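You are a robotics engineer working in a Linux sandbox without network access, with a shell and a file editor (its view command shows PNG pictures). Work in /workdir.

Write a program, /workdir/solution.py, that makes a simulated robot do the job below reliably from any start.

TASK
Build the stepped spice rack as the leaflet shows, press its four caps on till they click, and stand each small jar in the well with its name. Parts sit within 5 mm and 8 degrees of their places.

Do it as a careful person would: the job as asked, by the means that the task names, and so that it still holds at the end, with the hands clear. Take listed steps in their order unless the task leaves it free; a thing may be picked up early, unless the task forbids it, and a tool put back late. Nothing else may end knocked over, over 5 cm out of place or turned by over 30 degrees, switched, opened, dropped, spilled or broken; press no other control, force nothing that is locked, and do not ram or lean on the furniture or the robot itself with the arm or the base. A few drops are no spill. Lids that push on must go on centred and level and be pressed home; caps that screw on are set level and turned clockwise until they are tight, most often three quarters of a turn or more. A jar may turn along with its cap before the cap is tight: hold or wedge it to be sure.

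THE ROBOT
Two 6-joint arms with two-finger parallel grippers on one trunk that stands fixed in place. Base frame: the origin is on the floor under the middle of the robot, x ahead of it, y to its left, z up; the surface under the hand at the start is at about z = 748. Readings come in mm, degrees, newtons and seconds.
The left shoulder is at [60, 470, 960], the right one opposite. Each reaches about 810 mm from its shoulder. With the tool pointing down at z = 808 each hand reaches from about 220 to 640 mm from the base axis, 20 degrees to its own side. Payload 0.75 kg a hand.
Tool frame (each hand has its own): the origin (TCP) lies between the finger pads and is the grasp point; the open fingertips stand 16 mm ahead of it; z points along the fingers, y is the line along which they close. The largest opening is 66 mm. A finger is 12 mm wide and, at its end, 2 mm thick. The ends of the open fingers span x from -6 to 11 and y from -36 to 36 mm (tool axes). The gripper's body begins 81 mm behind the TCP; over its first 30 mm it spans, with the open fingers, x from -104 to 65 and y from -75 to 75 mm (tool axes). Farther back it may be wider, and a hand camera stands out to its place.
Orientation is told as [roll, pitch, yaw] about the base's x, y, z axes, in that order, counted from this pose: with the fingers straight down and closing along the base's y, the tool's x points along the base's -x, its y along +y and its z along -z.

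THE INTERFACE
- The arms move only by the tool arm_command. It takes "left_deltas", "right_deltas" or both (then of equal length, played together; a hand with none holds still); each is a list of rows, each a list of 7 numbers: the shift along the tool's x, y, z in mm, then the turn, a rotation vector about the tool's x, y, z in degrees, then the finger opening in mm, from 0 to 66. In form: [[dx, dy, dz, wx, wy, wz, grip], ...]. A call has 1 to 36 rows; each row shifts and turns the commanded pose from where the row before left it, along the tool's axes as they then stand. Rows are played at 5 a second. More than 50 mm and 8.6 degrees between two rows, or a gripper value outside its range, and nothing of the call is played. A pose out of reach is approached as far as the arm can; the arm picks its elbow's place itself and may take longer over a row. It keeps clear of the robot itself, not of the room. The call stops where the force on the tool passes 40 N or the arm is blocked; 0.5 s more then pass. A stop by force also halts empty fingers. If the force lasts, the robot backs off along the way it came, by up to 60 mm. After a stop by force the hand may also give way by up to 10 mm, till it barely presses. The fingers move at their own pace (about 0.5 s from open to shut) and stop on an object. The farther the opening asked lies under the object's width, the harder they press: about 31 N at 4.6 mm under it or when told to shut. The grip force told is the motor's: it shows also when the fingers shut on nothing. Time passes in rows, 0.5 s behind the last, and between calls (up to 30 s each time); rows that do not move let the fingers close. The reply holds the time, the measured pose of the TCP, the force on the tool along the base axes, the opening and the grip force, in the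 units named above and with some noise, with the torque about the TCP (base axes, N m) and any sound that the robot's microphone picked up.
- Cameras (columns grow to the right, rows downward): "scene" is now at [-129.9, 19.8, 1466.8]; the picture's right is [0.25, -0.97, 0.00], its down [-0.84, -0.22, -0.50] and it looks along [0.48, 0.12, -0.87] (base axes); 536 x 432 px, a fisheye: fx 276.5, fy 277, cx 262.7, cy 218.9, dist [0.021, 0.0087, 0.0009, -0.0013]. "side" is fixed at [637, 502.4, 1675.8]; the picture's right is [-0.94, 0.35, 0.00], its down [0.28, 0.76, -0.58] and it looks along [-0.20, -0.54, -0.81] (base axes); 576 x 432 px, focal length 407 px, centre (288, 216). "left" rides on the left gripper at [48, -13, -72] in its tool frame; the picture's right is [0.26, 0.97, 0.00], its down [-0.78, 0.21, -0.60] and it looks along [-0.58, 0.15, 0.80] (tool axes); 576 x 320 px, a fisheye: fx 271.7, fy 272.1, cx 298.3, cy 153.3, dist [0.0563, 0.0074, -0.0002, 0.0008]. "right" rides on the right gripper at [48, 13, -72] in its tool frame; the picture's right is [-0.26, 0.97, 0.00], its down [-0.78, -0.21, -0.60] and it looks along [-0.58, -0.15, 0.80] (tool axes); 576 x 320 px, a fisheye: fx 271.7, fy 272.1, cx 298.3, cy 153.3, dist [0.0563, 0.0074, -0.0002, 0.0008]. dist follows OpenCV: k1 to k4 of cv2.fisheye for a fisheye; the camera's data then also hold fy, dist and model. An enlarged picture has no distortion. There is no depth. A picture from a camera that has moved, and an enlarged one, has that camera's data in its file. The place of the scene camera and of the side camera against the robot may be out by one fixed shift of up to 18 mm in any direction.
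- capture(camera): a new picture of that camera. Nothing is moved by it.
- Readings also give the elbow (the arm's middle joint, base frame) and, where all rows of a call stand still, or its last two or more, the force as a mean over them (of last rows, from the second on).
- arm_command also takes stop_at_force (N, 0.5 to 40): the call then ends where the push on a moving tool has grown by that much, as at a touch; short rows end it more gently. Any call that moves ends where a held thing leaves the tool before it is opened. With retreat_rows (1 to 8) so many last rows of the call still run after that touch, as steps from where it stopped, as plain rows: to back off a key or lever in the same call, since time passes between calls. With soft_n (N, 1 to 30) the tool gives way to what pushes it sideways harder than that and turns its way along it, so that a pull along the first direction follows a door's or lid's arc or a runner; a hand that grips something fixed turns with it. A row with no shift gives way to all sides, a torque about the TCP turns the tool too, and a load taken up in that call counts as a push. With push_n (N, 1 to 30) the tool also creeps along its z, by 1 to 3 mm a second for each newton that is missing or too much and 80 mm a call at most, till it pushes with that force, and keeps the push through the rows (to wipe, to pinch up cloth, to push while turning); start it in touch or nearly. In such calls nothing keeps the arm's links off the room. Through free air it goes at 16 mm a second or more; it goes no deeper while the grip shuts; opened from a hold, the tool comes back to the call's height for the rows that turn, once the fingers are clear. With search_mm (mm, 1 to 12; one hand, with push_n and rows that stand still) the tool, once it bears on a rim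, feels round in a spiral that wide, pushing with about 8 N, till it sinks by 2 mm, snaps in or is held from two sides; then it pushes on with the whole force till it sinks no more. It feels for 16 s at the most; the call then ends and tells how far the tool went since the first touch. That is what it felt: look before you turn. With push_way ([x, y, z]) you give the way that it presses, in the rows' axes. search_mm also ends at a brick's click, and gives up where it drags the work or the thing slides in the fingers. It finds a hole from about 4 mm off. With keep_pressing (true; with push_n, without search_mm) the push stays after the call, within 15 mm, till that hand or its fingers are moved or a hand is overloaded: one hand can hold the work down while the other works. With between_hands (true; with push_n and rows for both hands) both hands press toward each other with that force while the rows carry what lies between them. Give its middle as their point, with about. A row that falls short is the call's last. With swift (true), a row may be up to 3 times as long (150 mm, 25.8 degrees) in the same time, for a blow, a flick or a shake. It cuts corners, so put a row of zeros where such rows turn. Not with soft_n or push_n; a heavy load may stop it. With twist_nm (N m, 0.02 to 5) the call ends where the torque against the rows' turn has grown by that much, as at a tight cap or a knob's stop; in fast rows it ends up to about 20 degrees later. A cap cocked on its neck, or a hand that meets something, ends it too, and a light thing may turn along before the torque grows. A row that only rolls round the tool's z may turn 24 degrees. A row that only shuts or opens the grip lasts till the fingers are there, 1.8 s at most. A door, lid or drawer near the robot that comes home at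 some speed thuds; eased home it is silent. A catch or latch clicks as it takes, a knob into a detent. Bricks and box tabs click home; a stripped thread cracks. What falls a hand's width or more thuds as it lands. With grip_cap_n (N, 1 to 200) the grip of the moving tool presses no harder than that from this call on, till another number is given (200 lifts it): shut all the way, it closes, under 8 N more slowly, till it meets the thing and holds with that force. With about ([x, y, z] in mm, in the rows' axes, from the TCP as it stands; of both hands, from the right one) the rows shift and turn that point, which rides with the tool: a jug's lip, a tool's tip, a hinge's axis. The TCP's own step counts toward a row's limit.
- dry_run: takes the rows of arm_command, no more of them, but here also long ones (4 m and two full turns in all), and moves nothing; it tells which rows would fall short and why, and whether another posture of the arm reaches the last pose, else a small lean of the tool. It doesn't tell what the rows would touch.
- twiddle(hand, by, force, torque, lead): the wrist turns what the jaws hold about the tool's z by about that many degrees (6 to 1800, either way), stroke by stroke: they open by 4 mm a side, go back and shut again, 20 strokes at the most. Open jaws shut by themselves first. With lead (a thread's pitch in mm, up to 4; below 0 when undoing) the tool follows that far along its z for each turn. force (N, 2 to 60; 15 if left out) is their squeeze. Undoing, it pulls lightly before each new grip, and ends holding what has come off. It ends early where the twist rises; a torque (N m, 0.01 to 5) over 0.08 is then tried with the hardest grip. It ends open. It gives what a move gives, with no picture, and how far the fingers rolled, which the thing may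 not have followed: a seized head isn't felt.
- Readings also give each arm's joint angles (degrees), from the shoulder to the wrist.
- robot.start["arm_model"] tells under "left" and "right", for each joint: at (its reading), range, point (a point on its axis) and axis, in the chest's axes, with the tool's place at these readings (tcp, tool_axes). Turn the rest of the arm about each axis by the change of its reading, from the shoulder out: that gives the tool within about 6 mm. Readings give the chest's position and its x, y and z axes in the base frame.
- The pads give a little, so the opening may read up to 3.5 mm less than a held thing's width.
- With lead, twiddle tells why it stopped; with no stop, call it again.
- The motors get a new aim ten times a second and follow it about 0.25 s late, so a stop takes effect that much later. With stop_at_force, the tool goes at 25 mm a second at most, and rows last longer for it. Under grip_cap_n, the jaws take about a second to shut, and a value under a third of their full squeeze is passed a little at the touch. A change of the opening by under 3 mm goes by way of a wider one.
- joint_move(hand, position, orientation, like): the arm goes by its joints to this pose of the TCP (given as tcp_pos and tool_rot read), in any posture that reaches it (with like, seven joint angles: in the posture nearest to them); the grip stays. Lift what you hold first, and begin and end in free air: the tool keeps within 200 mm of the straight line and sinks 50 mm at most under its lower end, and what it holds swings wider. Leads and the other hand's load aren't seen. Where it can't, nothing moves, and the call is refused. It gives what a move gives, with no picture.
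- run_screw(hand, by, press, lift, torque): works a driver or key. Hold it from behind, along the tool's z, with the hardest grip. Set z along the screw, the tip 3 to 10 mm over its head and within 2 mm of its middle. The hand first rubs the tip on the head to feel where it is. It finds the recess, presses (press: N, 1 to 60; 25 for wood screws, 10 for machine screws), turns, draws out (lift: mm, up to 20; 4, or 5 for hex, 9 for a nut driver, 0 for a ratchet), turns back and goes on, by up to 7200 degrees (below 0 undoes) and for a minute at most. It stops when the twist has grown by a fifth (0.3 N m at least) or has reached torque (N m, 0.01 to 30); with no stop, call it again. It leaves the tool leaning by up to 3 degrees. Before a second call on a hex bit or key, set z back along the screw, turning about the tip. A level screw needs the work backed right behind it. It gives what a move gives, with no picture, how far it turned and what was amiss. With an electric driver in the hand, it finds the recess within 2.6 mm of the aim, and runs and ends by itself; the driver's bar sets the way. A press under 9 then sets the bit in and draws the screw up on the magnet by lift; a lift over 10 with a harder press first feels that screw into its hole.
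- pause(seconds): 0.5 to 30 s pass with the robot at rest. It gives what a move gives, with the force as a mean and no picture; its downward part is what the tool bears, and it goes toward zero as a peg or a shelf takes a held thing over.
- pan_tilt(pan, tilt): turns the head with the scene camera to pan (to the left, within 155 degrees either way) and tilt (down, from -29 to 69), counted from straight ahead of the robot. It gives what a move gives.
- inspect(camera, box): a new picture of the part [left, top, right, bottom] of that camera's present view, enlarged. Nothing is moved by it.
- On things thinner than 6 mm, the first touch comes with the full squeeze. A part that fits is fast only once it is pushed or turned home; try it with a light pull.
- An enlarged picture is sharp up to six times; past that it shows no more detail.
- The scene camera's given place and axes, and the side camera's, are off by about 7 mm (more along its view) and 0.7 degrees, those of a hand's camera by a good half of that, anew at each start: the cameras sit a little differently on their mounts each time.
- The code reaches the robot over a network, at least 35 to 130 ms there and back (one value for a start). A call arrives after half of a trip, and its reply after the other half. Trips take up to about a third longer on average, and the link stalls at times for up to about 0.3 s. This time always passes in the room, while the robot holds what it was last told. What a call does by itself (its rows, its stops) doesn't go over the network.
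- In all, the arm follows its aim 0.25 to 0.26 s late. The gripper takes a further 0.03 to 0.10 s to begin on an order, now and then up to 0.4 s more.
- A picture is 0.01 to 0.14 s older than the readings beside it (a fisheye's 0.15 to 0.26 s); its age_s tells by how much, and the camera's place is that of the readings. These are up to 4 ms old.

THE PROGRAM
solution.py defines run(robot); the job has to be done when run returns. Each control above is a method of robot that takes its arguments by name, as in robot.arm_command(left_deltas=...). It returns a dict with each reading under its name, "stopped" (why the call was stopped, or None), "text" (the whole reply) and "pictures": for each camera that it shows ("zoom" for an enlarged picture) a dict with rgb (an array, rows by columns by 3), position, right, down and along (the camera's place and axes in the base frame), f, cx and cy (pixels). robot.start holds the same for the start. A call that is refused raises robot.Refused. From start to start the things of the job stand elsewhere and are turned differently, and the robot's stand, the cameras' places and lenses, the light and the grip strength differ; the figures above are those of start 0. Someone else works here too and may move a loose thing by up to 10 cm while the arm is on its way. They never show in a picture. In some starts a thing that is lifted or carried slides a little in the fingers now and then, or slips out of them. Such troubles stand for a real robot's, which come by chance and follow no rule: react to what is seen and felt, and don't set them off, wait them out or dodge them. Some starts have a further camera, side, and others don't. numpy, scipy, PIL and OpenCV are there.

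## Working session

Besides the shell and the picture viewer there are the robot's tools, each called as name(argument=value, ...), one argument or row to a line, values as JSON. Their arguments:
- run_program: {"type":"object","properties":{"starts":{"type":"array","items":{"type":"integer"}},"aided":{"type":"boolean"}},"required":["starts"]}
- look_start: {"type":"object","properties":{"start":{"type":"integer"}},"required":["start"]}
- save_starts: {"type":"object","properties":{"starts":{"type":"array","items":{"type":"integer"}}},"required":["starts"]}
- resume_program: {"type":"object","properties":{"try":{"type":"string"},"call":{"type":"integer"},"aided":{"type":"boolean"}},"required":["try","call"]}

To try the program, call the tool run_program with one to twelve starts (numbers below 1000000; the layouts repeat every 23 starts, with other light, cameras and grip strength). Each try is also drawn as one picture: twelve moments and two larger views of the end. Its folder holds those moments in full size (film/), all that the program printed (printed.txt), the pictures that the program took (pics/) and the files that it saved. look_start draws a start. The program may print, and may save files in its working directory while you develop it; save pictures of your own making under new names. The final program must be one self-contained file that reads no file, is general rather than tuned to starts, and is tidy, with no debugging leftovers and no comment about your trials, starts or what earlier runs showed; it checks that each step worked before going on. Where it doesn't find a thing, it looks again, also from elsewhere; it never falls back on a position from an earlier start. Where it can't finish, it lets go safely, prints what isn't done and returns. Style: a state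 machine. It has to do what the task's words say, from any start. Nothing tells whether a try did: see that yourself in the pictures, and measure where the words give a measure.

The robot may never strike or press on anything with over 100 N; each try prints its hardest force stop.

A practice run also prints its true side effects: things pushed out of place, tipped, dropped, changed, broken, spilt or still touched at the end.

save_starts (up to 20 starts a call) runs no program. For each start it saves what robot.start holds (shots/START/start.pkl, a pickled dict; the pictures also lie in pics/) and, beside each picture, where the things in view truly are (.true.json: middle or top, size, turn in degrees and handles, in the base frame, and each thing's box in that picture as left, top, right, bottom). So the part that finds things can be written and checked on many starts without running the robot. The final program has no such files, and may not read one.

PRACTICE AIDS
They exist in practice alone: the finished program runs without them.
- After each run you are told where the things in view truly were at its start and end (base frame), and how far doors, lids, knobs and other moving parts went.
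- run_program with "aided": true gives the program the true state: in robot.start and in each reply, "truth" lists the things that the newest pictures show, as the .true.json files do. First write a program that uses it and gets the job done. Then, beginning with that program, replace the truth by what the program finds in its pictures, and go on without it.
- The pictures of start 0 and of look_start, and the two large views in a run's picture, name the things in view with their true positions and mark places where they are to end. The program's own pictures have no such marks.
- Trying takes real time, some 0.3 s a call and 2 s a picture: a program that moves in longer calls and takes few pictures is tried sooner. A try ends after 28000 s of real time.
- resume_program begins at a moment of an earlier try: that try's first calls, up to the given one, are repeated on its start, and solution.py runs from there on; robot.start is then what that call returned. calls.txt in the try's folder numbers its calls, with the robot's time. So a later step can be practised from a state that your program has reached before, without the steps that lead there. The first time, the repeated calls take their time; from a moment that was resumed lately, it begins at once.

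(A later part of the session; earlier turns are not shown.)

```bash
cd /workdir/dev/parts; cat p50_arm.py p80_seats.py
```

```text
# ----------------------------------------------------------------------------------------------
# Arms: calibration against what the hand camera sees, and moves that allow for sag and friction
# ----------------------------------------------------------------------------------------------

class Bumped(Exception):
    """A move was stopped before its end."""


class Listener:
    """Passes calls on to the robot, and counts the sounds that its replies report."""

    def __init__(self, robot):
        self.start, self.Refused = robot.start, robot.Refused
        self.robot, self.sounds = robot, collections.Counter()

    def call(self, control, **arguments):
        reply = getattr(self.robot, control)(**arguments)
        self.sounds.update(re.findall(r"[a-z]+", " ".join(re.findall(r"heard:(.*)", reply["text"]))))
        return reply


class Calibration:
    """Maps an arm's joint readings to where its tool and its camera truly are."""

    JOINTS, BASE, SAG, MOUNT = slice(0, 6), slice(6, 12), slice(12, 18), slice(18, 24)
    PRIOR = np.array([1.2, 2.0, 2.0, 2.5, 2.5, 2.5, 10.0, 10.0, 4.0, 0.3, 0.3, 0.5,
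                      1e-3, 0.06, 0.1, 0.6, 0.6, 1e-3, 3.5, 3.5, 3.5, 0.45, 0.45, 0.45])
    NOISE = np.diag(np.array([0.45, 0.45, 0.45, 0.12, 0.12, 0.12]) ** 2)

    def __init__(self, linkage, mount):
        self.linkage, self.mount = linkage, mount
        self.values = np.zeros(len(self.PRIOR))
        self.covariance = np.diag(self.PRIOR**2)
        self.sightings = []
        self.local = np.zeros(6)

    @property
    def shoulder(self):
        return self.linkage.shoulder + self.values[self.BASE][:3]

    def offsets(self, q):
        return self.values[self.JOINTS] + self.values[self.SAG] * self.linkage.weight(q)

    def modelled(self, q):
        return nudged(self.linkage.forward(q + self.offsets(q)), self.values[self.BASE],
                      self.linkage.shoulder)

    def tool(self, q):
        return nudged(self.modelled(q), self.local)

    def camera(self, tool):
        return tool @ nudged(self.mount, self.values[self.MOUNT])

    def rough_joints(self, tools):
        """Joint angles for many poses at once, without the small terms."""
        base = nudged(np.eye(4), self.values[self.BASE], self.linkage.shoulder)
        return self.linkage.solve(inverse(base) @ tools) - self.values[self.JOINTS]

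    def joints(self, tool):
        """The readings at which the tool is at this pose; NaN if it is out of reach."""
        q = self.rough_joints(nudged(tool, -self.local))
        return q - self.values[self.SAG] * self.linkage.weight(q)

    def slope(self, q):
        """The camera's modelled pose, and its twist for a unit of each value."""
        tool = self.modelled(q)
        camera = self.camera(tool)
        joints = self.linkage.jacobian(q + self.offsets(q), camera[:3, 3])
        base = np.eye(6)
        base[:3, 3:] = np.radians(np.cross(np.eye(3), camera[:3, 3] - self.linkage.shoulder)).T
        return camera, np.hstack([joints, base, joints * self.linkage.weight(q),
                                  np.kron(np.eye(2), tool[:3, :3])])

    def doubt(self, q):
        """Covariance of the camera's pose at these readings."""
        slope = self.slope(q)[1]
        return slope @ self.covariance @ slope.T + 2.0 * self.NOISE

    def learn(self, q, camera, information):
        """Adds a measured camera pose and fits all values anew."""
        weight = np.linalg.inv(np.linalg.inv(information + 1e-6 * np.eye(6)) + self.NOISE)
        self.sightings.append((q, camera, weight))
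        del self.sightings[12:-24]
        for _ in range(2):
            normal, push = np.diag(self.PRIOR**-2), -self.values / self.PRIOR**2
            for readings, seen, weight in self.sightings:
                expected, slope = self.slope(readings)
                miss = twist_between(expected, seen)
                if len(self.sightings) > 4:
                    weight = weight / math.sqrt(1.0 + miss @ weight @ miss / 20.0)
                normal += slope.T @ weight @ slope
                push += slope.T @ weight @ miss
            self.covariance = np.linalg.inv(normal)
            self.values = self.values + self.covariance @ push
        tool = camera @ inverse(self.camera(np.eye(4)))
        self.local = twist_between(self.modelled(q), tool)


class Arm:
    """One arm with its gripper. Poses are true ones, in the frame of the head camera's survey."""

    GIVE = np.array([0.14, 0.14, 0.13, 0.55, 0.45, 0.55])
    FRICTION = np.array([0.17, 0.10, 0.37, 0.15, 0.15, 0.15])
    LOADED_FRICTION = np.array([0.0, 0.09, 0.0, 0.0, 0.0, 0.0])
    ROWS_PER_CALL = 36

    def __init__(self, robot, hand):
        self.robot, self.hand = robot, hand
        self.side = 1.0 if hand == "left" else -1.0
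        shoulder = np.add(robot.start["arm_model"][hand]["point"][1], robot.start["chest position"])
        self.linkage = Linkage(shoulder, hand == "left")
        self.read(robot.start)
        self.aim = self.reading
        self.opening = FULL_OPENING
        self.held, self.grasp = None, None
        told = View(robot.start["pictures"][hand]).told
        self.calibration = Calibration(self.linkage, inverse(self.reading) @ told)
        self.parking = self.linkage.solve(pose((150.0, 720.0 * self.side, 1100.0),
                                               tool_axes(60.0 * self.side)))

    def read(self, reply):
        turn = Rotation.from_euler("xyz", reply[self.hand + "_tool_rot"], degrees=True)
        self.reading = pose(reply[self.hand + "_tcp_pos"], turn.as_matrix() @ FINGERS_DOWN)
        self.q = self.linkage.solve(self.reading)
        self.width = reply[self.hand + "_width"]
        self.force = np.array(reply[self.hand + "_wrist_force"])
        self.reply = reply

    @property
    def tool(self):
        return self.calibration.tool(self.q)

    @property
    def load(self):
        """The pose of the held part."""
        return self.tool @ inverse(self.grasp)

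    @property
    def parked(self):
        return np.abs(self.q - self.parking).max() < 8.0

    def effort(self, tool, point):
        """Ranks tool poses by their strain, and like ones by how far from the camera a point is."""
        return strain(self.calibration.joints(tool)) + 0.002 * place(inverse(tool), point)[0]

    def screens(self):
        """The arm as bodies that hide things from other cameras, each with a margin."""
        points = self.linkage.chain(self.q)[1]
        found = [(Body(gripper_shape(self.width, HAND_BOXES), self.tool), 3.0)]
        for start, end in zip(points[1:3], points[2:4]):
            axes = Rotation.align_vectors(end - start, UP)[0].as_matrix()
            link = Shape().drum(0, 0, LINK_RADIUS, -40.0, length(end - start) + 40.0)
            found.append((Body(link, pose(start, axes)), 10.0))
        return found

    def yielding(self, q, force, point=None):
        """How far the joints give way to a force on the tool."""
        return self.GIVE * np.degrees(force @ self.linkage.jacobian(q, point)[:3]) / 1000.0

    def lead(self, q, way):
        """How far the command must run ahead of joints that move this way."""
        weight = self.linkage.weight(q)
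        friction = self.FRICTION + self.LOADED_FRICTION * np.abs(weight)
        lead = np.sign(way) * friction - self.GIVE * weight
        if self.held:
            middle = place(self.linkage.forward(q) @ inverse(self.grasp), self.held.shape.middle)
            lead += self.yielding(q, WEIGHTS[self.held.kind] * UP, middle)
        return lead

    def swing(self, q):
        """A move by the joints through free air; unlike rows, it leaves no drift in the command."""
        aim = self.linkage.forward(q + self.lead(q, q - self.q))
        angles = Rotation.from_matrix(aim[:3, :3] @ FINGERS_DOWN).as_euler("xyz", degrees=True)
        try:
            before = self.q  # DEV
            self.read(self.robot.call("joint_move", hand=self.hand, position=aim[:3, 3].tolist(),
                                      orientation=angles.tolist(),
                                      like=np.insert(q, 2, 0.0).tolist()))
            record("swing", self, before, q, aim)  # DEV
        except self.robot.Refused:
            log("   REFUSED", __import__('sys').exc_info()[1])
            return self.travel([q])
        self.aim = self.reading if self.reply["stopped"] else aim
        if self.reply["stopped"]:
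            raise Bumped(self.reply["stopped"])

    def play(self, aims):
        """Sends commanded poses as rows, split where a step is too long."""
        rows = []
        for aim in aims:
            twist = twist_between(self.aim, aim)
            count = math.ceil(max(length(twist[:3]) / 49.0, length(twist[3:]) / 8.4, 1e-6))
            for stop in [nudged(self.aim, twist * k / count) for k in range(1, count)] + [aim]:
                step = inverse(self.aim) @ stop
                rows.append([*step[:3, 3].tolist(), *rotation_vector(step[:3, :3]).tolist(),
                             float(self.opening)])
                self.aim = stop
        for first in range(0, len(rows), self.ROWS_PER_CALL):
            deltas = {self.hand + "_deltas": rows[first:first + self.ROWS_PER_CALL]}
            self.read(self.robot.call("arm_command", **deltas))
            if self.reply["stopped"]:
                self.aim = self.reading
                raise Bumped(self.reply["stopped"])

    def follow(self, path, push=(0.0, 0.0, 0.0)):
        """Moves through joint readings, a row each, with a push (N, world axes) at the tool."""
        if not np.isfinite(path).all():
            raise Bumped("out of reach")
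        q, lead, aims = self.q, self.linkage.solve(self.aim) - self.q, []
        friction = lead - self.lead(q, np.zeros(6))
        for target, force in zip(path, np.broadcast_to(push, (len(path), 3))):
            give = self.yielding(target, force)
            way = np.where(np.abs(target - q) < 0.02, give, target - q) if force.any() else target - q
            lead = self.lead(target, np.zeros(6))
            most = self.lead(target, np.ones(6)) - lead
            friction = np.clip(friction + 2.0 * most * way / 0.16, -most, most)
            aims.append(self.linkage.forward(target + lead + friction + give))
            q = target
        before = path[-2] if len(path) > 1 else self.q  # DEV
        self.play(aims)
        record("follow", self, before, q, self.aim)  # DEV

    def relax(self):
        """Sets the command so that the hand pushes on nothing."""
        self.play([self.linkage.forward(self.q + self.lead(self.q, np.zeros(6)))])

    def travel(self, stations):
        """Rows along straight lines in joint space, easing in and out."""
        fine = np.vstack([np.linspace(a, b, 40) for a, b in zip([self.q, *stations], stations)])
        tools = np.array([self.linkage.forward(q) for q in fine])
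        steps = np.abs(np.diff(tools, axis=0))
        effort = np.maximum(np.linalg.norm(steps[:, :3, 3], axis=1) / 42.0,
                            np.linalg.norm(steps[:, :3, :3], axis=(1, 2)) / 0.18)
        effort = np.r_[0.0, np.cumsum(effort + 1e-9)]
        rows = math.ceil(effort[-1]) + 2
        pace = np.minimum(np.minimum(np.arange(rows), np.arange(rows)[::-1]) + 1.0, 3.0)
        marks = effort[-1] * np.cumsum(pace) / pace.sum()
        self.follow(np.array([np.interp(marks, effort, joint) for joint in fine.T]).T)

    def lifted(self, tool, rise):
        """The posture with the tool this much higher, drawn in where the reach would not do."""
        wrist = place(tool, -WRIST_TO_TCP * UP) - self.calibration.shoulder
        reach = max(length(wrist), 598.0 - rise / 30.0)
        excess = length(wrist[:2]) - math.sqrt(max(reach**2 - (wrist[2] + rise) ** 2, 0.0))
        inward = -max(excess, 0.0) * unit(wrist * (1, 1, 0))
        return self.calibration.joints(shifted(tool, rise * UP + inward))

    def column(self, tool, first, last):
        """Moves straight up or down between two heights over a pose, slowly near the pose."""
        marks = np.linspace(math.sqrt(first + 4.0), math.sqrt(last + 4.0),
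                            math.ceil(abs(last - first) / 10.0) + 2)[1:] ** 2 - 4.0
        self.follow(np.array([self.lifted(tool, rise) for rise in marks]))

    def go(self, tool):
        """A short move through free air."""
        q = self.calibration.joints(tool)
        if not np.isfinite(q).all():
            raise Bumped("out of reach")
        self.swing(q)

    def slide(self, tools, push=(0.0, 0.0, 0.0)):
        """A move in touch with things, a row for each tool pose."""
        self.follow(np.array([self.calibration.joints(tool) for tool in tools]), push)

    def lean(self, tool, push):
        """Pushes (N, world axes) on what the tool touches at this pose."""
        q = self.calibration.joints(tool)
        give = self.yielding(q, push)
        self.play([self.linkage.forward(q + self.lead(q, give) + give)] * 2)

    def grip(self, opening):
        self.opening = opening
        self.play([self.aim])


# ----------------------------------------------------------------------------------------------
# The leaflet's steps, and the motions by which a part is worked into its place
# ----------------------------------------------------------------------------------------------

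# How a kind of part is mounted: the points at which it goes in, the kind that carries it, and the
# heights over its seat at which it first touches, at which it sticks if it is not lined up, down to
# which it is tried, and under which it counts as home.
Joint = collections.namedtuple("Joint", "feet carrier entry stuck tried home")
ENDS = ((0, SIDE_Y, 0), (0, -SIDE_Y, 0))
JOINTS = {"side": Joint(((75, 0, 0), (-75, 0, 0)), "plinth", GROOVE_DEPTH, GROOVE_DEPTH, 5.5, 4.5),
          "shelf": Joint(ENDS, "side", PEG_HEIGHT, PEG_HEIGHT, 16.0, 6.0),
          "rail": Joint(ENDS, "side", 20.0, 10.0, 3.0, 4.5),
          "jar": Joint(((0, 0, 0),), "shelf", WELL_DEPTH, WELL_DEPTH, 0.0, 4.0),
          "cap": Joint(((0, 0, 0),), "side", PEG_HEIGHT - SHELF_THICKNESS, 7.0, 0.0, 10.0)}


class Seat:
    """A part's place in the plinth's frame, and the part once it is there."""

    def __init__(self, kind, name, position, words):
        self.kind, self.name, self.words = kind, name, words
        self.frame = pose(position)
        self.feet = place(self.frame, JOINTS[kind].feet)
        self.part = None


def leaflet_seats():
    """All places, in the order in which the leaflet has them filled."""
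    floor = PLINTH_HEIGHT - GROOVE_DEPTH
    ends = {"left": SIDE_Y, "right": -SIDE_Y}
    tiers = {"light shelf": LOW_PEG, "dark shelf": HIGH_PEG}
    seats = [Seat("side", "side", (0, y, floor), f"{end} side") for end, y in ends.items()]
    seats += [Seat("shelf", name, (x, 0, floor + z), name) for name, (x, z) in tiers.items()]
    seats += [Seat("cap", "cap", (x, y, floor + z + SHELF_THICKNESS), f"{end} cap of the {name}")
              for name, (x, z) in tiers.items() for end, y in ends.items()]
    seats.append(Seat("rail", "rail", (RAIL_SEAT[0], 0, floor + RAIL_SEAT[1]), "rail"))
    for name, (x, z) in reversed(tiers.items()):
        height = floor + z + SHELF_THICKNESS - WELL_DEPTH
        seats += [Seat("jar", spice, (x, (well - 2) * WELL_PITCH, height), f"{spice} jar")
                  for well, spice in enumerate(reversed(WELLS[name]))]
    return seats


class Socket:
    """A seat as it stands now: it follows the measured poses of the parts that carry it.

    Offsets are in the rack's axes, a row for each foot; spin is the part's turn in its seat.
    """

    BACK = np.array([1.0, 0.0, 0.0])
    RAIL_ROLL = -8.0

    def __init__(self, seat, rack, spin):
        self.seat, self.rack, self.spin = seat, rack, spin
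        self.plinth, self.joint, self.count = rack[0], JOINTS[seat.kind], len(seat.feet)
        bearers = [part for part in rack if part.kind == self.joint.carrier]
        self.carriers = [min(bearers, key=lambda part: part.shape.distance(
            place(inverse(part.seated), [foot]))[0]) for foot in seat.feet]

    def anchors(self):
        """How far each opening is from where the plinth alone would have it."""
        into, mouths = inverse(self.plinth.frame), self.seat.feet + self.joint.entry * UP
        return np.array([place(into @ part.frame @ inverse(part.seated), mouth) - mouth
                         for part, mouth in zip(self.carriers, mouths)])

    def frame(self, offsets, roll=0.0):
        """The part's pose with its feet at these offsets, rolled about the line of the openings."""
        offsets = self.anchors() + offsets
        span = self.seat.feet[0] - self.seat.feet[-1]
        turn = np.degrees(np.cross(span, offsets[0] - offsets[-1]) / max(span @ span, 1.0))
        rolled = nudged(np.eye(4), np.r_[0, 0, 0, roll * unit(span)], self.joint.stuck * UP)
        moved = nudged(self.seat.frame, np.r_[offsets.mean(axis=0), turn])
        return self.plinth.frame @ moved @ rolled @ self.spin

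    def over(self, heights):
        return self.frame(np.multiply.outer(heights, UP))

    def miss(self, frame):
        """The offsets of a part at this pose."""
        feet = place(inverse(self.plinth.frame) @ frame @ inverse(self.spin), self.joint.feet)
        return feet - self.seat.feet - self.anchors()

    def holds(self, frame, height):
        """Whether a part at this pose is in line with the openings and under a height."""
        miss = self.miss(frame)
        return np.abs(miss[:, :2]).max() < 3.8 and miss[:, 2].max() < height

    def doubts(self):
        """Sets the mounted parts back to their seats, and tells how they may have shifted."""
        for part in self.rack:
            part.frame = self.plinth.frame @ part.seated
        frame = self.plinth.frame
        return [(self.rack, own_spread(frame, (1.5, 1.5, 0.0), (0.0, 0.0, 0.4)), frame[:3, 3])] + [
            part.doubt((0.5, 0.4, 0.0), (0.6 * (part.kind == "side"), 0.0, 0.15), part.frame)
            for part in dict.fromkeys(self.carriers) if part is not self.plinth]

    def rivals(self, lowest):
        """The poses in which each foot has either sunk to a height or stayed on top."""
        levels = sorted({lowest, self.joint.stuck, self.joint.entry})
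        return [self.over(heights) for heights in itertools.product(levels, repeat=self.count)]

    def approach(self, rise):
        """A pose over the openings; a shelf keeps to the front, clear of the step behind it."""
        return self.frame((self.joint.entry + rise) * UP
                          - 7.0 * (self.seat.kind == "shelf") * self.BACK)

    def way_in(self, first, attempt):
        """Poses from just over the openings down: each foot in turn feels for its own and sinks.

        Later attempts aim a little to one side or another. The rail comes rolled forward and
        too far back, so that its lower edge catches in the notches as it is drawn to the front.
        """
        kind, entry = self.seat.kind, self.joint.entry
        along = unit(self.seat.feet[0] - self.seat.feet[-1]) if self.count > 1 else np.eye(3)[1]
        across = np.cross(UP, along)
        leading = (np.arange(self.count) == first)[:, None]
        aside = 1.3 * (attempt > 2) * rotation((0, 0, 150.0 * attempt))[:, 0]
        lag, roll = (2.5 * self.BACK, self.RAIL_ROLL) if kind == "rail" else (0.0, 0.0)
        rows = [(entry + 2.5 + 4.0 * ~leading) * UP + lag]

        def move(offsets, steps):
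            rows.extend(np.linspace(rows[-1], offsets + 0.0 * rows[-1], steps + 1)[1:])

        def sweep(way):
            rows.extend([rows[-1] + share * way for share in (0.5, 1, 0.3, -0.3, -1, -0.5, 0)])

        move(rows[-1] - 4.5 * UP, 3)
        if kind in ("side", "shelf", "jar"):
            sweep(1.8 * across * leading)
        if kind in ("side", "rail", "jar"):
            sweep(2.0 * along)
        if self.count > 1:
            move((entry - 2.0 - 3.0 * leading) * UP + lag, 3)
            sweep(2.5 * along if kind == "rail" else 2.5 * across * ~leading)
        if kind == "rail":
            move(8.5 * UP + lag, 4)
            move(7.0 * UP - lag, 6)
            sweep(2.5 * along)
            sweep(1.5 * self.BACK * (2.0 * leading - 1.0))
        move(self.joint.tried * UP, 4)
        rolls = roll * np.minimum(np.arange(len(rows))[::-1] / 3.0, 1.0)
        return [self.frame(offsets + aside, turn) for offsets, turn in zip(rows, rolls)]

    def way_out(self, frame):
        """Poses that lift a part straight off the openings and level it."""
        miss = self.miss(frame)
        clear = miss * (1, 1, 0) + (self.joint.entry + 7.0) * UP
        return [self.frame(offsets) for offsets in np.linspace(miss, clear, 7)[1:]]
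```

```bash
cd /workdir/dev/parts; cat p75_world.py
```

```text
# ----------------------------------------------------------------------------------------------
# What is known of the bench, kept up to date by looking
# ----------------------------------------------------------------------------------------------

class Head:
    """The scene camera, which stays turned to the bench."""

    def __init__(self, robot):
        self.robot = robot
        robot.call("pan_tilt", pan=0.0, tilt=48.0)
        self.wide = View(robot.call("capture", camera="scene")["pictures"]["scene"])
        self.correction = np.eye(4)

    def enlarged(self, centre, half):
        """An enlarged picture of a square that lies within the camera's view."""
        size = np.array([self.wide.width, self.wide.height])
        half = int(np.clip(half, size[0] / 12.0, size[1] / 2.0))
        centre = np.clip(np.round(centre).astype(int), half, size - half)
        box = [*(centre - half).tolist(), *(centre + half).tolist()]
        view = View(self.robot.call("inspect", camera="scene", box=box)["pictures"]["zoom"])
        view.frame = self.correction @ view.told
        return view

    def zoom(self, part, margin=0.0):
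        """An enlarged picture of a part and this much around it."""
        radius = 0.62 * length(np.subtract(*part.shape.bounds())) + margin
        half = radius * self.wide.focal[0] / length(part.middle - self.wide.position)
        return self.enlarged(self.wide.project(part.middle), half)

    def tiles(self, columns=5, rows=2):
        """Enlarged pictures that together cover the bench."""
        pixels = self.wide.project(box_points((*BENCH_LOW + 30.0, TABLE_TOP),
                                              (*BENCH_HIGH - 20.0, TABLE_TOP + 80.0), 150.0))
        low, high = pixels.min(axis=0), pixels.max(axis=0)
        half = 0.55 * max((high - low) / (columns, rows))
        return [self.enlarged((u, v), half) for v in np.linspace(low[1] + half, high[1] - half, rows)
                for u in np.linspace(low[0] + half, high[0] - half, columns)]

    def correct(self, view):
        self.correction = view.frame @ inverse(view.told)
        self.wide.frame = self.correction @ self.wide.told


class World:
    """The arms, the cameras and the parts whose places are known."""

    PICTURE_DELAY = 0.5

    def __init__(self, robot):
        self.robot = Listener(robot)
        self.arms = [Arm(self.robot, hand) for hand in HANDS]
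        self.head = None
        self.parts = []
        stand = Shape().box((-300, -650, 0), (185, 650, 835))
        for arm in self.arms:
            stand.drum(*arm.linkage.shoulder[:2], 110.0, 835, 1020)
        self.stand = Part("robot", np.eye(4), shape=stand)

    def one(self, kind):
        return next(part for part in self.parts if part.kind == kind)

    def rack(self):
        """The plinth, then all that is mounted on it."""
        return sorted((part for part in self.parts if part.mounted),
                      key=lambda part: part.kind != "plinth")

    def loose(self):
        held = [arm.held for arm in self.arms]
        return [part for part in self.parts
                if part.kind in HOVER and not part.mounted and part not in held]

    def neighbours(self, part, point):
        return [other for other in self.loose() if other is not part
                and other.shape.distance(place(inverse(other.frame), [point]))[0] < 70.0]

    def obstacles(self, *left_out):
        return [part for part in self.parts if part not in left_out] + [self.stand]

    def missing(self, kind):
        """The names of the parts of a kind whose places are not known."""
        names = list(STOCK[kind])
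        for part in self.parts:
            if part.kind == kind:
                names.remove(part.name)
        return names

    # Pictures

    def screened(self, views):
        screens = [screen for arm in self.arms for screen in arm.screens()]
        for view in views:
            view.screens = screens
        return views

    def hand_view(self, arm):
        """A picture of the hand camera at its calibrated pose."""
        time.sleep(self.PICTURE_DELAY)
        calibration = arm.calibration
        reply = self.robot.call("capture", camera=arm.hand)
        view = View(reply["pictures"][arm.hand])
        arm.q = arm.linkage.solve(view.told @ inverse(calibration.mount))
        view.frame = calibration.camera(arm.tool)
        unsure = math.sqrt(calibration.covariance.diagonal()[calibration.MOUNT][:3].max())
        view.screens = [(Body(gripper_shape(arm.width, HAND_BOXES[:1]), arm.tool), 0.4 + unsure)]
        if arm.held:
            arm.held.frame = arm.load
        return view

    def look(self, arm, doubts=(), head=None, rivals=None):
        """Measures the hand camera's pose together with those of some parts.

        Each doubt is a group of parts, the spread of its pose and the centre of its turns; head is
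        a part that the head camera is to show too; rivals is a part and other poses that it may
        be in. Returns the fit, or None if the pictures do not bear the scene out.
        """
        view = self.hand_view(arm)
        zooms = self.screened([self.head.zoom(head)]) if head else []
        prior = arm.calibration.doubt(arm.q)
        unsure = np.trace(prior[:3, :3]) > 25.0
        riding = [view, view.screens[0][0]] + ([arm.held] if arm.held else [])
        near = [part for part in self.parts if part.kind != "leaflet"
                and (length(part.middle - view.position) < 520.0 or part.kind == "board")]
        near += [part for group, *_ in doubts for part in group if part not in near]
        before = {thing: thing.frame for thing in riding + zooms + near}
        suspect, frames = rivals or (None, [])
        best = None
        for frame in [None, *frames]:
            if best and best.merit > 2.05:
                break
            restore(before if frame is None else {**before, suspect: frame})
            unknowns = [Unknown(*doubt) for doubt in doubts]
            lenses = [Unknown(riding, np.linalg.cholesky(prior))]
            lenses += [Unknown(zoom, spread(0.5)) for zoom in zooms]
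            fit = Fit([view] + zooms, near, unknowns + lenses)
            fit.run(*((4000, 8) if unsure else (800, 1)))
            fit.doubted = [unknown.members for unknown in unknowns if not fit.bears_out(unknown)]
            fit.merit = 0.1 * (frame is None) + fit.support()[0] + sum(
                fit.support(suspect)[0] + 0.5 * fit.weakest(u)
                for u in unknowns if u.members == [suspect])
            log("      rival %.2f" % fit.merit, *["%.2f %d w%.2f z%.1f" % (*fit.support(suspect), fit.weakest(u), suspect.position[2]) for u in unknowns if u.members == [suspect]], "ev %.0f" % fit.evidence()) if suspect else 0  # DEV
            if best is None or fit.merit > best.merit:
                best = fit
        restore(before)
        best.apply(best.state)
        share, count = best.support()
        self.shown(best)  # DEV
        if share < (0.65 if unsure else 0.5) or count < (12 if doubts else 25):
            restore(before)
            return None
        for unknown in best.unknowns:
            if unknown.members in best.doubted:
                best.drop(unknown)
        covariance = best.unknowns[len(doubts)].covariance
        arm.calibration.learn(arm.q, view.frame, np.linalg.inv(covariance) - np.linalg.inv(prior))
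        if arm.held and [arm.held] not in best.doubted:
            arm.grasp = inverse(arm.held.frame) @ arm.tool
        return best

    def follow_rack(self, views):
        """Finds the rack anew in pictures of the head camera; tells whether it had been moved."""
        rack, was = self.rack(), self.one("plinth").frame
        others = [part for part in self.parts if not part.mounted]
        rests = [flat_pose(0, 0, BOARD_TOP, yaw_of(was) + turn) for turn in range(-40, 41, 2)]
        plan = Plan(views, was[:2, 3] - 380.0, was[:2, 3] + 380.0)
        found = []
        for frame in [was, *plan.search(SHAPES["plinth"], rests, was[:2, 3] - 120.0,
                                        was[:2, 3] + 120.0, 4, pieces=80)]:
            restore({part: frame @ part.seated for part in rack})
            fit = Fit(views, rack, [Unknown(rack, spread((2.5, 2.5, 0), (0, 0, 0.8)))], others)
            found.append((fit.run(400).support()[0] + 0.08 * (frame is was), rack[0].frame))
        share, frame = max(found, key=lambda entry: entry[0])
        log("  rack", [(round(s, 2), twist_between(was, f)[[0, 1, 5]].round(1).tolist()) for s, f in found[:3]])
        frame = frame if share > 0.45 else was
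        restore({part: frame @ part.seated for part in rack})
        return np.abs(twist_between(was, frame) * (1, 1, 1, 3, 3, 3)).max() > 3.5

    def refresh(self, views, parts):
        """Corrects parts by calibrated views; forgets and returns those that have gone."""
        gone = []
        for part in parts:
            unknown = Unknown(*part.doubt((2.5, 2.5, 0.0), (0.0, 0.0, 1.5)))
            fit = Fit(views, [part], [unknown], self.parts).run(200)
            log("     near %s %.2f of %d" % (part.name, fit.support()[0], len(fit.matched)), unknown.twist[[0, 1, 5]])
            if not fit.bears_out(unknown):
                fit.drop(unknown)
                if len(fit.matched) > 20 and fit.support()[0] < 0.25:
                    gone.append(part)
        self.parts = [part for part in self.parts if part not in gone]
        return gone

    def shown(self, fit):  # DEV
        pass  # DEV

    # Moving about

    def clearance(self, arm, terrain, path, margin, opening):
        """The least height of the hand and its load over the things near a path of postures."""
        tools = np.array([arm.calibration.tool(q) for q in path])
        gaps = [terrain.finger_gap(tools, opening, margin), terrain.arm_gap(arm, path, tools, margin)]
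        if arm.held:
            points = place(inverse(arm.grasp), body_points(arm.held.shape, 14.0))
            gaps.append(terrain.gap(tools, points, margin))
        return np.min(gaps)

    def transit(self, arm, goal, opening=None):
        """Takes the hand to a posture: up as far as needed, across with a new opening, and down."""
        for other in self.arms:
            if other is not arm and not other.parked:
                self.transit(other, other.parking)
        terrain = Terrain(self.obstacles(arm.held), floor=BOARD_TOP + JAR_HEIGHT - 10.0)
        rises = (15.0, 35.0, 55.0, 80.0, 115.0, 155.0, 200.0, 260.0)
        ups, downs = (list(itertools.takewhile(
            lambda q: np.isfinite(q).all(),
            [end] + [arm.lifted(arm.calibration.tool(end), rise) for rise in rises]))
            for end in (arm.q, goal))
        best = (0.0, None, None)
        for up, down in sorted(itertools.product(range(len(ups)), range(len(downs))), key=sum):
            steps = math.ceil(np.abs(downs[down] - ups[up]).max() / 3.0) + 2
            room = self.clearance(arm, terrain, np.linspace(ups[up], downs[down], steps), 22.0,
                                  max(arm.width, opening or 0.0))
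            if room > best[0]:
                best = room, ups[1:up + 1], downs[down::-1]
            if room > 18.0:
                break
        room, climb, descent = best
        if room < 18: log("   transit room %.0f" % room)  # DEV
        if descent is None:
            raise Bumped("no free way")
        if opening is not None and abs(opening - arm.opening) > 0.5:
            if climb:
                arm.travel(climb)
            climb, arm.opening = [], opening
        arm.travel(climb + descent)

    def park(self):
        for arm in self.arms:
            if not arm.parked:
                self.transit(arm, arm.parking)

    def touch(self, points, part):
        """The easiest way to set shut fingertips on one of these points of a part, or None."""
        frames = [pose(point) for point in points]
        planner = Planner(self.arms, Part("cap", frames[0]), self.obstacles(part), TOUCHES)
        return planner.easiest(frames)

    def visit(self, arm, spot, distance, number):
        """Takes the hand camera to the viewpoint of that number, if there is one."""
        options = self.viewpoints(arm, spot, distance) or self.viewpoints(arm, spot)
        if options:
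            self.transit(arm, options[round(0.382 * number * len(options)) % len(options)],
                         FULL_OPENING)
        return bool(options)

    def viewpoints(self, arm, spot, distance=260.0):
        """Easy postures, clear of everything, from which the hand camera looks at a spot."""
        mount = arm.calibration.mount
        tools = np.array([pose(spot, axes) @ pose(-mount[:3, 3] - distance * mount[:3, 2])
                          for axes in (tool_axes(heading, tilt) for heading in range(-180, 180, 30)
                                       for tilt in (-30, -10, 10, 30))])
        q = arm.calibration.rough_joints(tools)
        easy = strain(q) < 1.5
        q, tools, terrain = q[easy], tools[easy], Terrain(self.obstacles(arm.held))
        if not len(q):
            return []
        room = np.minimum(terrain.finger_gap(tools, FULL_OPENING, 40.0),
                          terrain.arm_gap(arm, q, tools, 40.0))
        return list(q[(room > 30.0) & (tools[:, 2, 3] > BOARD_TOP + 130.0)])

    # Finding things

    def survey(self):
        """Parks the arms and finds the board and all that the head camera can see on it."""
        for arm in self.arms:
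            arm.swing(arm.parking)
        self.head = Head(self.robot)
        views = self.screened(self.head.tiles())
        board = find_board(views)
        if board is None:
            return None
        self.head.correct(views[0])
        self.parts = [board]
        self.discover(views)
        return views

    def discover(self, views, witnesses=(), low=BENCH_LOW, high=BENCH_HIGH):
        """Searches pictures from one place for the parts that are missing."""
        kinds = [kind for kind in STOCK if self.missing(kind)]
        if kinds:
            finder = Finder(views, self.parts, witnesses, low, high)
            for kind in kinds:
                self.parts += finder.find(kind, self.missing(kind))

    def review(self, views, witnesses=()):
        """Tests the loose parts against pictures, and forgets those that are not borne out."""
        loose = self.loose()
        self.parts = [part for part in self.parts if part not in loose]
        finder = Finder(views, self.parts, witnesses)
        for kind in HOVER:
            candidates = [twin for part in loose if part.kind == kind
                          for twin in finder.levels(kind, part.frame)]
            self.parts += finder.choose(candidates, self.missing(kind))

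    def sift(self, views, witnesses):
        """Searches the ground under each hand view for the parts that are missing."""
        for view in views:
            ahead = view.frame[:3, 2]
            centre = view.position + ahead * (BOARD_TOP - view.position[2]) / ahead[2]
            self.discover([view], witnesses, centre[:2] - 200.0, centre[:2] + 200.0)

    def find_front(self, views):
        """Turns the plinth's frame so that its FRONT label faces -x; tells if that is sure."""
        plinth = self.one("plinth")
        turned = plinth.frame @ flat_pose(0, 0, 0, 180)
        votes = [way * (contrast - 0.38) for view in views
                 for way, frame in ((1, plinth.frame), (-1, turned))
                 if (contrast := label_contrast(view, frame, self.parts)) is not None]
        log("front", np.round(votes, 2))
        if sum(votes) < 0.0:
            plinth.frame = turned
        if abs(sum(votes)) > 0.1:
            plinth.seated = np.eye(4)
        return plinth.mounted

    def calibrate(self, arm, spots):
        """Looks at each spot from the posture that teaches most about the arm."""
        views = []
        for spot in spots:
            options = self.viewpoints(arm, spot)
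            if options:
                self.transit(arm, max(options, key=lambda q: np.linalg.slogdet(
                    arm.calibration.doubt(q))[1] - 0.006 * np.abs(q - arm.q).max()), FULL_OPENING)
                fit = self.look(arm)
                if fit:
                    views.append(fit.views[0])
        return views


def restore(frames):
    for thing, frame in frames.items():
        thing.frame = frame
```

```bash
cd /workdir/dev/parts; cat p70_planning.py
```

```text
# ----------------------------------------------------------------------------------------------
# Planning: where there is room, how a part can be held, and by which transfers it gets home
# ----------------------------------------------------------------------------------------------

JOINT_LOW = np.array([-120.0, -70.0, 15.0, -160.0, 8.0, -168.0])
JOINT_HIGH = np.array([150.0, 67.0, 160.0, 160.0, 120.0, 168.0])
HOVER = {"side": 35.0, "shelf": 35.0, "rail": 35.0, "jar": 35.0, "cap": 30.0}
HAND_POINTS = np.vstack([box_points(low, high, 22.0) for low, high in HAND_BOXES])


def strain(q):
    """How awkward a posture is: 0 is easy, 3 is barely usable, infinite is out of reach."""
    spare = np.minimum(q - JOINT_LOW, JOINT_HIGH - q)
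    cost = (np.maximum(1.0 - spare / (25.0, 20.0, 30.0, 30.0, 22.0, 20.0), 0.0) ** 2).sum(axis=-1)
    return np.where((spare > 0.0).all(axis=-1), 6.0 * cost, np.inf)


def body_points(shape, pitch=8.0):
    """Points on the solids of a shape."""
    points = [box_points(low, high, pitch) for low, high in shape.boxes]
    return np.vstack(points + shape.corners())


class Terrain:
    """The height of whatever stands on the bench, for keeping the hand clear of it."""

    STEP, LOW, HIGH = 2.0, np.array([60.0, -800.0]), np.array([1100.0, 800.0])

    def __init__(self, parts, floor=TABLE_TOP):
        self.height = np.full(self.cells(self.HIGH), floor, np.float32)
        solids = [place(part.frame, corners) for part in parts for corners in part.shape.corners()]
        for corners in sorted(solids, key=lambda points: points[:, 2].max()):
            outline = cv2.convexHull(self.cells(corners)[:, ::-1].astype(np.int32))
            cv2.fillConvexPoly(self.height, outline, max(float(corners[:, 2].max()), floor))
        self.widened = {}

    def cells(self, points):
        return np.rint((points[..., :2] - self.LOW) / self.STEP).astype(int)

    def level(self, points, margin):
        """The greatest height within a margin around each point."""
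        if margin not in self.widened:
            size = 2 * round(margin / self.STEP) + 1
            brush = cv2.getStructuringElement(cv2.MORPH_ELLIPSE, (size, size))
            self.widened[margin] = cv2.dilate(self.height, brush)
        cells = np.clip(self.cells(points), 0, np.array(self.height.shape) - 1)
        return self.widened[margin][cells[..., 0], cells[..., 1]]

    def gap(self, frames, points, margin):
        """For each frame, the least height of its points over the things within a margin."""
        world = points @ frames[:, :3, :3].transpose(0, 2, 1) + frames[:, None, :3, 3]
        return (world[..., 2] - self.level(world, margin)).min(axis=1)

    def finger_gap(self, tools, opening, margin):
        depths = (0, 5, 10, 16, 23, 31, 40, 50, 62, 76, 92)
        return self.gap(tools, finger_points(opening, depths, 4).reshape(-1, 3), margin)

    def opening(self, tool, width):
        """The widest of a few openings around a width at which the fingers touch nothing."""
        for spare, margin in ((16.0, 4.0), (10.0, 2.0), (8.0, 0.0)):
            if self.finger_gap(tool[None], min(width + spare, FULL_OPENING), margin)[0] > -0.5:
                return min(width + spare, FULL_OPENING)
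        return width + 5.0

    def arm_gap(self, arm, q, tools, margin):
        """As gap, for the gripper's body and the forearm."""
        wrists = tools[:, :3, 3] - WRIST_TO_TCP * tools[:, :3, 2]
        forearm = np.linspace(wrists, arm.linkage.elbow(q), 7)
        below = forearm[..., 2] - LINK_RADIUS - self.level(forearm, LINK_RADIUS)
        return np.minimum(self.gap(tools, HAND_POINTS, margin), below.min(axis=0))


class Grasp:
    """The tool's pose in a part's frame, the width between the fingers, and how poor a hold it is."""

    def __init__(self, tool, width, cost):
        self.tool, self.width, self.cost = tool, width, cost

    @classmethod
    def at(cls, point, axes, depth, width, cost):
        """The grasp whose fingertips reach a depth beyond a point."""
        return cls(pose(point, axes) @ pose(depth * UP - FINGERTIP), width, cost)


def grasps_for(kind):
    """All ways to hold a part; the fingers always close across its own vertical."""
    found = []
    for tilt in range(-30, 61, 10):
        lean, dip = (tilt / 45.0) ** 2 + (tilt < 0) * 0.8, 5.7 * abs(math.sin(math.radians(tilt)))
        if kind == "side":
            found += [Grasp.at((x, 0, z), tool_axes(heading, tilt), 0.0, 10.0, lean + cost)
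                      for heading in (0, 180)
                      for x, z, cost in ((15, 42, 0.0), (38, 50, 0.6), (-2, 56, 0.6), (63, 70, 2.0))]
        elif kind in ("shelf", "rail"):
            width, z = (56.0, 2.5) if kind == "shelf" else (10.0, 4.0)
            found += [Grasp.at((0, y, z + dip), tool_axes(heading, tilt), 0.0, width,
                               lean + (y / 75.0) ** 2)
                      for heading in (-90, 90) for y in range(-120, 121, 20)]
        elif kind == "jar":
            found.append(Grasp.at((0, 0, 62), tool_axes(0, tilt), 6.0, 2 * JAR_RADIUS, lean))
        else:
            found.append(Grasp.at((0, 0, 10.5), tool_axes(0, tilt), 5.0, 2 * CAP_RADIUS, lean))
    for tilt in (*range(-150, -29, 15), *range(30, 151, 15)):
        if kind == "jar":
            found.append(Grasp.at((0, 0, 42), tool_axes(0, tilt), 8.0, 2 * JAR_RADIUS, 1.5))
        elif kind == "cap":
            found.append(Grasp.at((0, 0, 8.5), tool_axes(0, tilt), 3.0, 2 * CAP_RADIUS, 2.0))
    return [grasp for grasp in found
            if SHAPES[kind].distance(place(grasp.tool, HAND_POINTS)).min() > 9.0]


GRASPS = {kind: grasps_for(kind) for kind in HOVER}
TOUCHES = [Grasp(pose(axes=tool_axes(0, tilt)) @ pose(-FINGERTIP - (np.clip(tilt / 3, -5, 5), 0, 0)),
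                 0.0, (tilt / 30.0) ** 2) for tilt in range(-30, 51, 10)]
SYMMETRIES = {kind: np.array([flat_pose(0, 0, 0, turn) for turn in range(0, 360, step)])
              for kind, step in (("side", 360), ("shelf", 360), ("rail", 180), ("jar", 10),
                                 ("cap", 15))}


class Transfer:
    """One arm takes a part at one pose and puts it down at another."""

    def __init__(self, arm, grasp, start, end, final, cost):
        self.arm, self.grasp, self.start, self.end = arm, grasp, start, end
        self.final, self.cost = final, cost


class Planner:
    """Finds the cheapest chain of transfers for one part, by way of free places on the bench."""

    TRANSFER, HOPE, LONGEST = 5.0, 0.6, 4

    def __init__(self, arms, part, others, grasps=None):
        self.arms, self.part, self.others = arms, part, others
        self.board = next(other for other in others if other.kind == "board")
        self.terrain = Terrain(others)
        self.grasps = grasps or GRASPS[part.kind]

    def rate(self, arm, frame):
        """The cost of holding the part at this pose: a row for each symmetry, a column a grasp."""
        kind = self.part.kind
        tools = (frame @ SYMMETRIES[kind])[:, None] @ np.array([g.tool for g in self.grasps])
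        cost = np.full(tools.shape[:2], np.inf)
        usable = (tools[..., 2, 2] < -0.42) & (np.abs(tools[..., 2, 1]) < 0.3)
        tools = tools[usable]
        q = arm.calibration.rough_joints(tools)
        raised = arm.calibration.rough_joints(pose(HOVER[kind] * UP) @ tools)
        costs = strain(q) + 0.25 * strain(raised) + 4.0 * tools[:, 2, 1] ** 2
        usable[usable] = reached = np.isfinite(costs)
        tools, q, costs = tools[reached], q[reached], costs[reached]
        if len(tools):
            opening, terrain = self.grasps[0].width + 4.0, self.terrain
            costs[terrain.finger_gap(tools, opening, 0.0) < -0.5] = np.inf
            costs[terrain.arm_gap(arm, q, tools, 8.0) < 4.0] = np.inf
            for margin in (2.0, 4.0, 8.0):
                costs += 3.0 / margin * (terrain.finger_gap(tools, opening, margin) < -0.5)
            cost[usable] = costs + 1.0 * (terrain.arm_gap(arm, q, tools, 18.0) < 10.0)
        return cost

    def easiest(self, frames):
        """The easiest way to have a hand on the part at one of these poses, or None."""
        best = None
        own = np.array([grasp.cost for grasp in self.grasps])
        for (rank, frame), arm in itertools.product(enumerate(frames), self.arms):
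            if best and best.cost < 0.02 * rank:
                break
            costs = self.rate(arm, frame) + own + 0.02 * rank
            spin, grasp = np.unravel_index(costs.argmin(), costs.shape)
            if costs.min() < (best.cost if best else np.inf):
                spun = frame @ SYMMETRIES[self.part.kind][spin]
                best = Transfer(arm, self.grasps[grasp], spun, spun, False, costs.min())
        return best

    def free_places(self, reserved=()):
        """Poses in which the part would rest on the board or the table with room around it."""
        kind = self.part.kind
        rests = [flat_pose(0, 0, 0, yaw) for yaw in ([0] if self.part.round else range(0, 360, 30))]
        pitch = 25.0 if self.part.round else 40.0
        if self.part.round and not self.part.upright:
            low, high = self.part.shape.bounds()
            lying = pose((-high[2] / 2, 0, high[0]), rotation((0, 90, 0)))
            rests += [flat_pose(0, 0, 0, yaw) @ lying for yaw in range(0, 360, 45)]
            pitch = 55.0
        ticks = [np.arange(low + 25.0, high - 25.0, pitch) for low, high in zip(TABLE_LOW, TABLE_HIGH)]
        spots = place(self.board.frame, [(x, y, 0.0) for x, y in itertools.product(*ticks)])
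        spots[:, 2] = level_under(self.board, spots)
        frames = np.array([shifted(rest, spot) for spot in spots for rest in rests])
        points = body_points(self.part.shape, 12.0)
        world = points @ frames[:, :3, :3].transpose(0, 2, 1) + frames[:, None, :3, 3]
        floor = world[..., 2].min(axis=1, keepdims=True)
        local = place(inverse(self.board.frame), world)[..., :2]
        free = ((local > TABLE_LOW + 10.0) & (local < TABLE_HIGH - 10.0)).all(axis=(1, 2))
        free &= (Terrain([*self.others, *reserved]).level(world, 8.0) < floor + 2.5).all(axis=1)
        borne = level_under(self.board, world) > floor - 2.5
        free &= borne.mean(axis=1) > (0.99 if kind != "shelf" else 0.8)
        return list(frames[free])

    def put_down(self):
        """A transfer to a near place for a held part, which ends before the fingers touch down."""
        grasp = self.grasps[0]
        tips = place(grasp.tool, finger_points(grasp.width, (0.0, 16.0), 4).reshape(-1, 3))
        places = sorted(self.free_places(), key=lambda f: length(f[:3, 3] - self.part.position))
        lowest = [place(frame, tips)[:, 2].min() - level_under(self.board, frame[:3, 3])
                  for frame in places]
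        return self.easiest([shifted(frame, max(1.0 - height, 0.0) * UP)
                             for frame, height in zip(places, lowest)])

    def route(self, goal=None, reserved=()):
        """Transfers to the goal, or without one to any free place; None if there are none."""
        places = [self.part.frame] + ([goal] if goal is not None else [])
        rated = {}
        if goal is not None:
            direct = self.cheapest(places, rated, True)
            if direct and direct[0].cost < 2 * self.TRANSFER + 3.0:
                return direct
        places += self.free_places(reserved)
        return self.cheapest(places, rated, goal is not None) if len(places) > 1 else None

    def cheapest(self, places, rated, to_goal):
        """Shortest paths over hoped-for costs, which are worked out as paths come to use them."""
        own = np.array([grasp.cost for grasp in self.grasps])
        spots = np.array([place(frame, self.part.shape.middle) for frame in places])
        costs = np.empty((len(self.arms), len(places), len(own)))
        for hand, arm in enumerate(self.arms):
            away = np.linalg.norm(spots - arm.linkage.shoulder, axis=1)
            hope = self.HOPE + np.maximum(away - 560.0, 0.0) / 60.0 + np.where(away > 900, np.inf, 0)
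            costs[hand] = hope[:, None]
        ends = [1] if to_goal else range(1, len(places))
        detour = np.linalg.norm(spots[:, None] - spots[:1 + to_goal], axis=2).sum(axis=1) / 400.0
        detour[:1 + to_goal] = 0.0
        wanted = [(hand, spot) for hand in range(len(self.arms)) for spot in (0, ends[0])]
        while True:
            for hand, spot in wanted:
                if (hand, spot) not in rated:
                    rated[hand, spot] = self.rate(self.arms[hand], places[spot])
                costs[hand, spot] = rated[hand, spot].min(axis=0)
            best = np.r_[0.0, np.full(len(places) - 1, np.inf)]
            legs, finishes = [], []
            for _ in range(self.LONGEST):
                taken = best[:, None] + costs
                holding = taken.min(axis=1) + own + self.TRANSFER
                put = (holding[:, None] + costs).transpose(1, 0, 2).reshape(len(places), -1)
                legs.append((taken.argmin(axis=1), put.argmin(axis=1)))
                best = put.min(axis=1) + detour
                finishes.append(best[ends])
            count, end = np.unravel_index(np.argmin(finishes), np.shape(finishes))
            total, spot, steps = finishes[count][end], ends[end], []
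            if not np.isfinite(total):
                return None
            for sources, choices in legs[count::-1]:
                hand, grasp = divmod(choices[spot], len(own))
                steps.insert(0, (hand, grasp, sources[hand, grasp], spot))
                spot = sources[hand, grasp]
            wanted = [(hand, spot) for hand, _, *spots in steps for spot in spots
                      if (hand, spot) not in rated or costs[hand, spot, 0] != rated[hand, spot][:, 0].min()]
            if not wanted:
                break
        symmetries = SYMMETRIES[self.part.kind]
        return [Transfer(self.arms[hand], self.grasps[grasp],
                         *(places[spot] @ symmetries[rated[hand, spot][:, grasp].argmin()]
                           for spot in (start, end)), to_goal and end == 1, total)
                for hand, grasp, start, end in steps]
```

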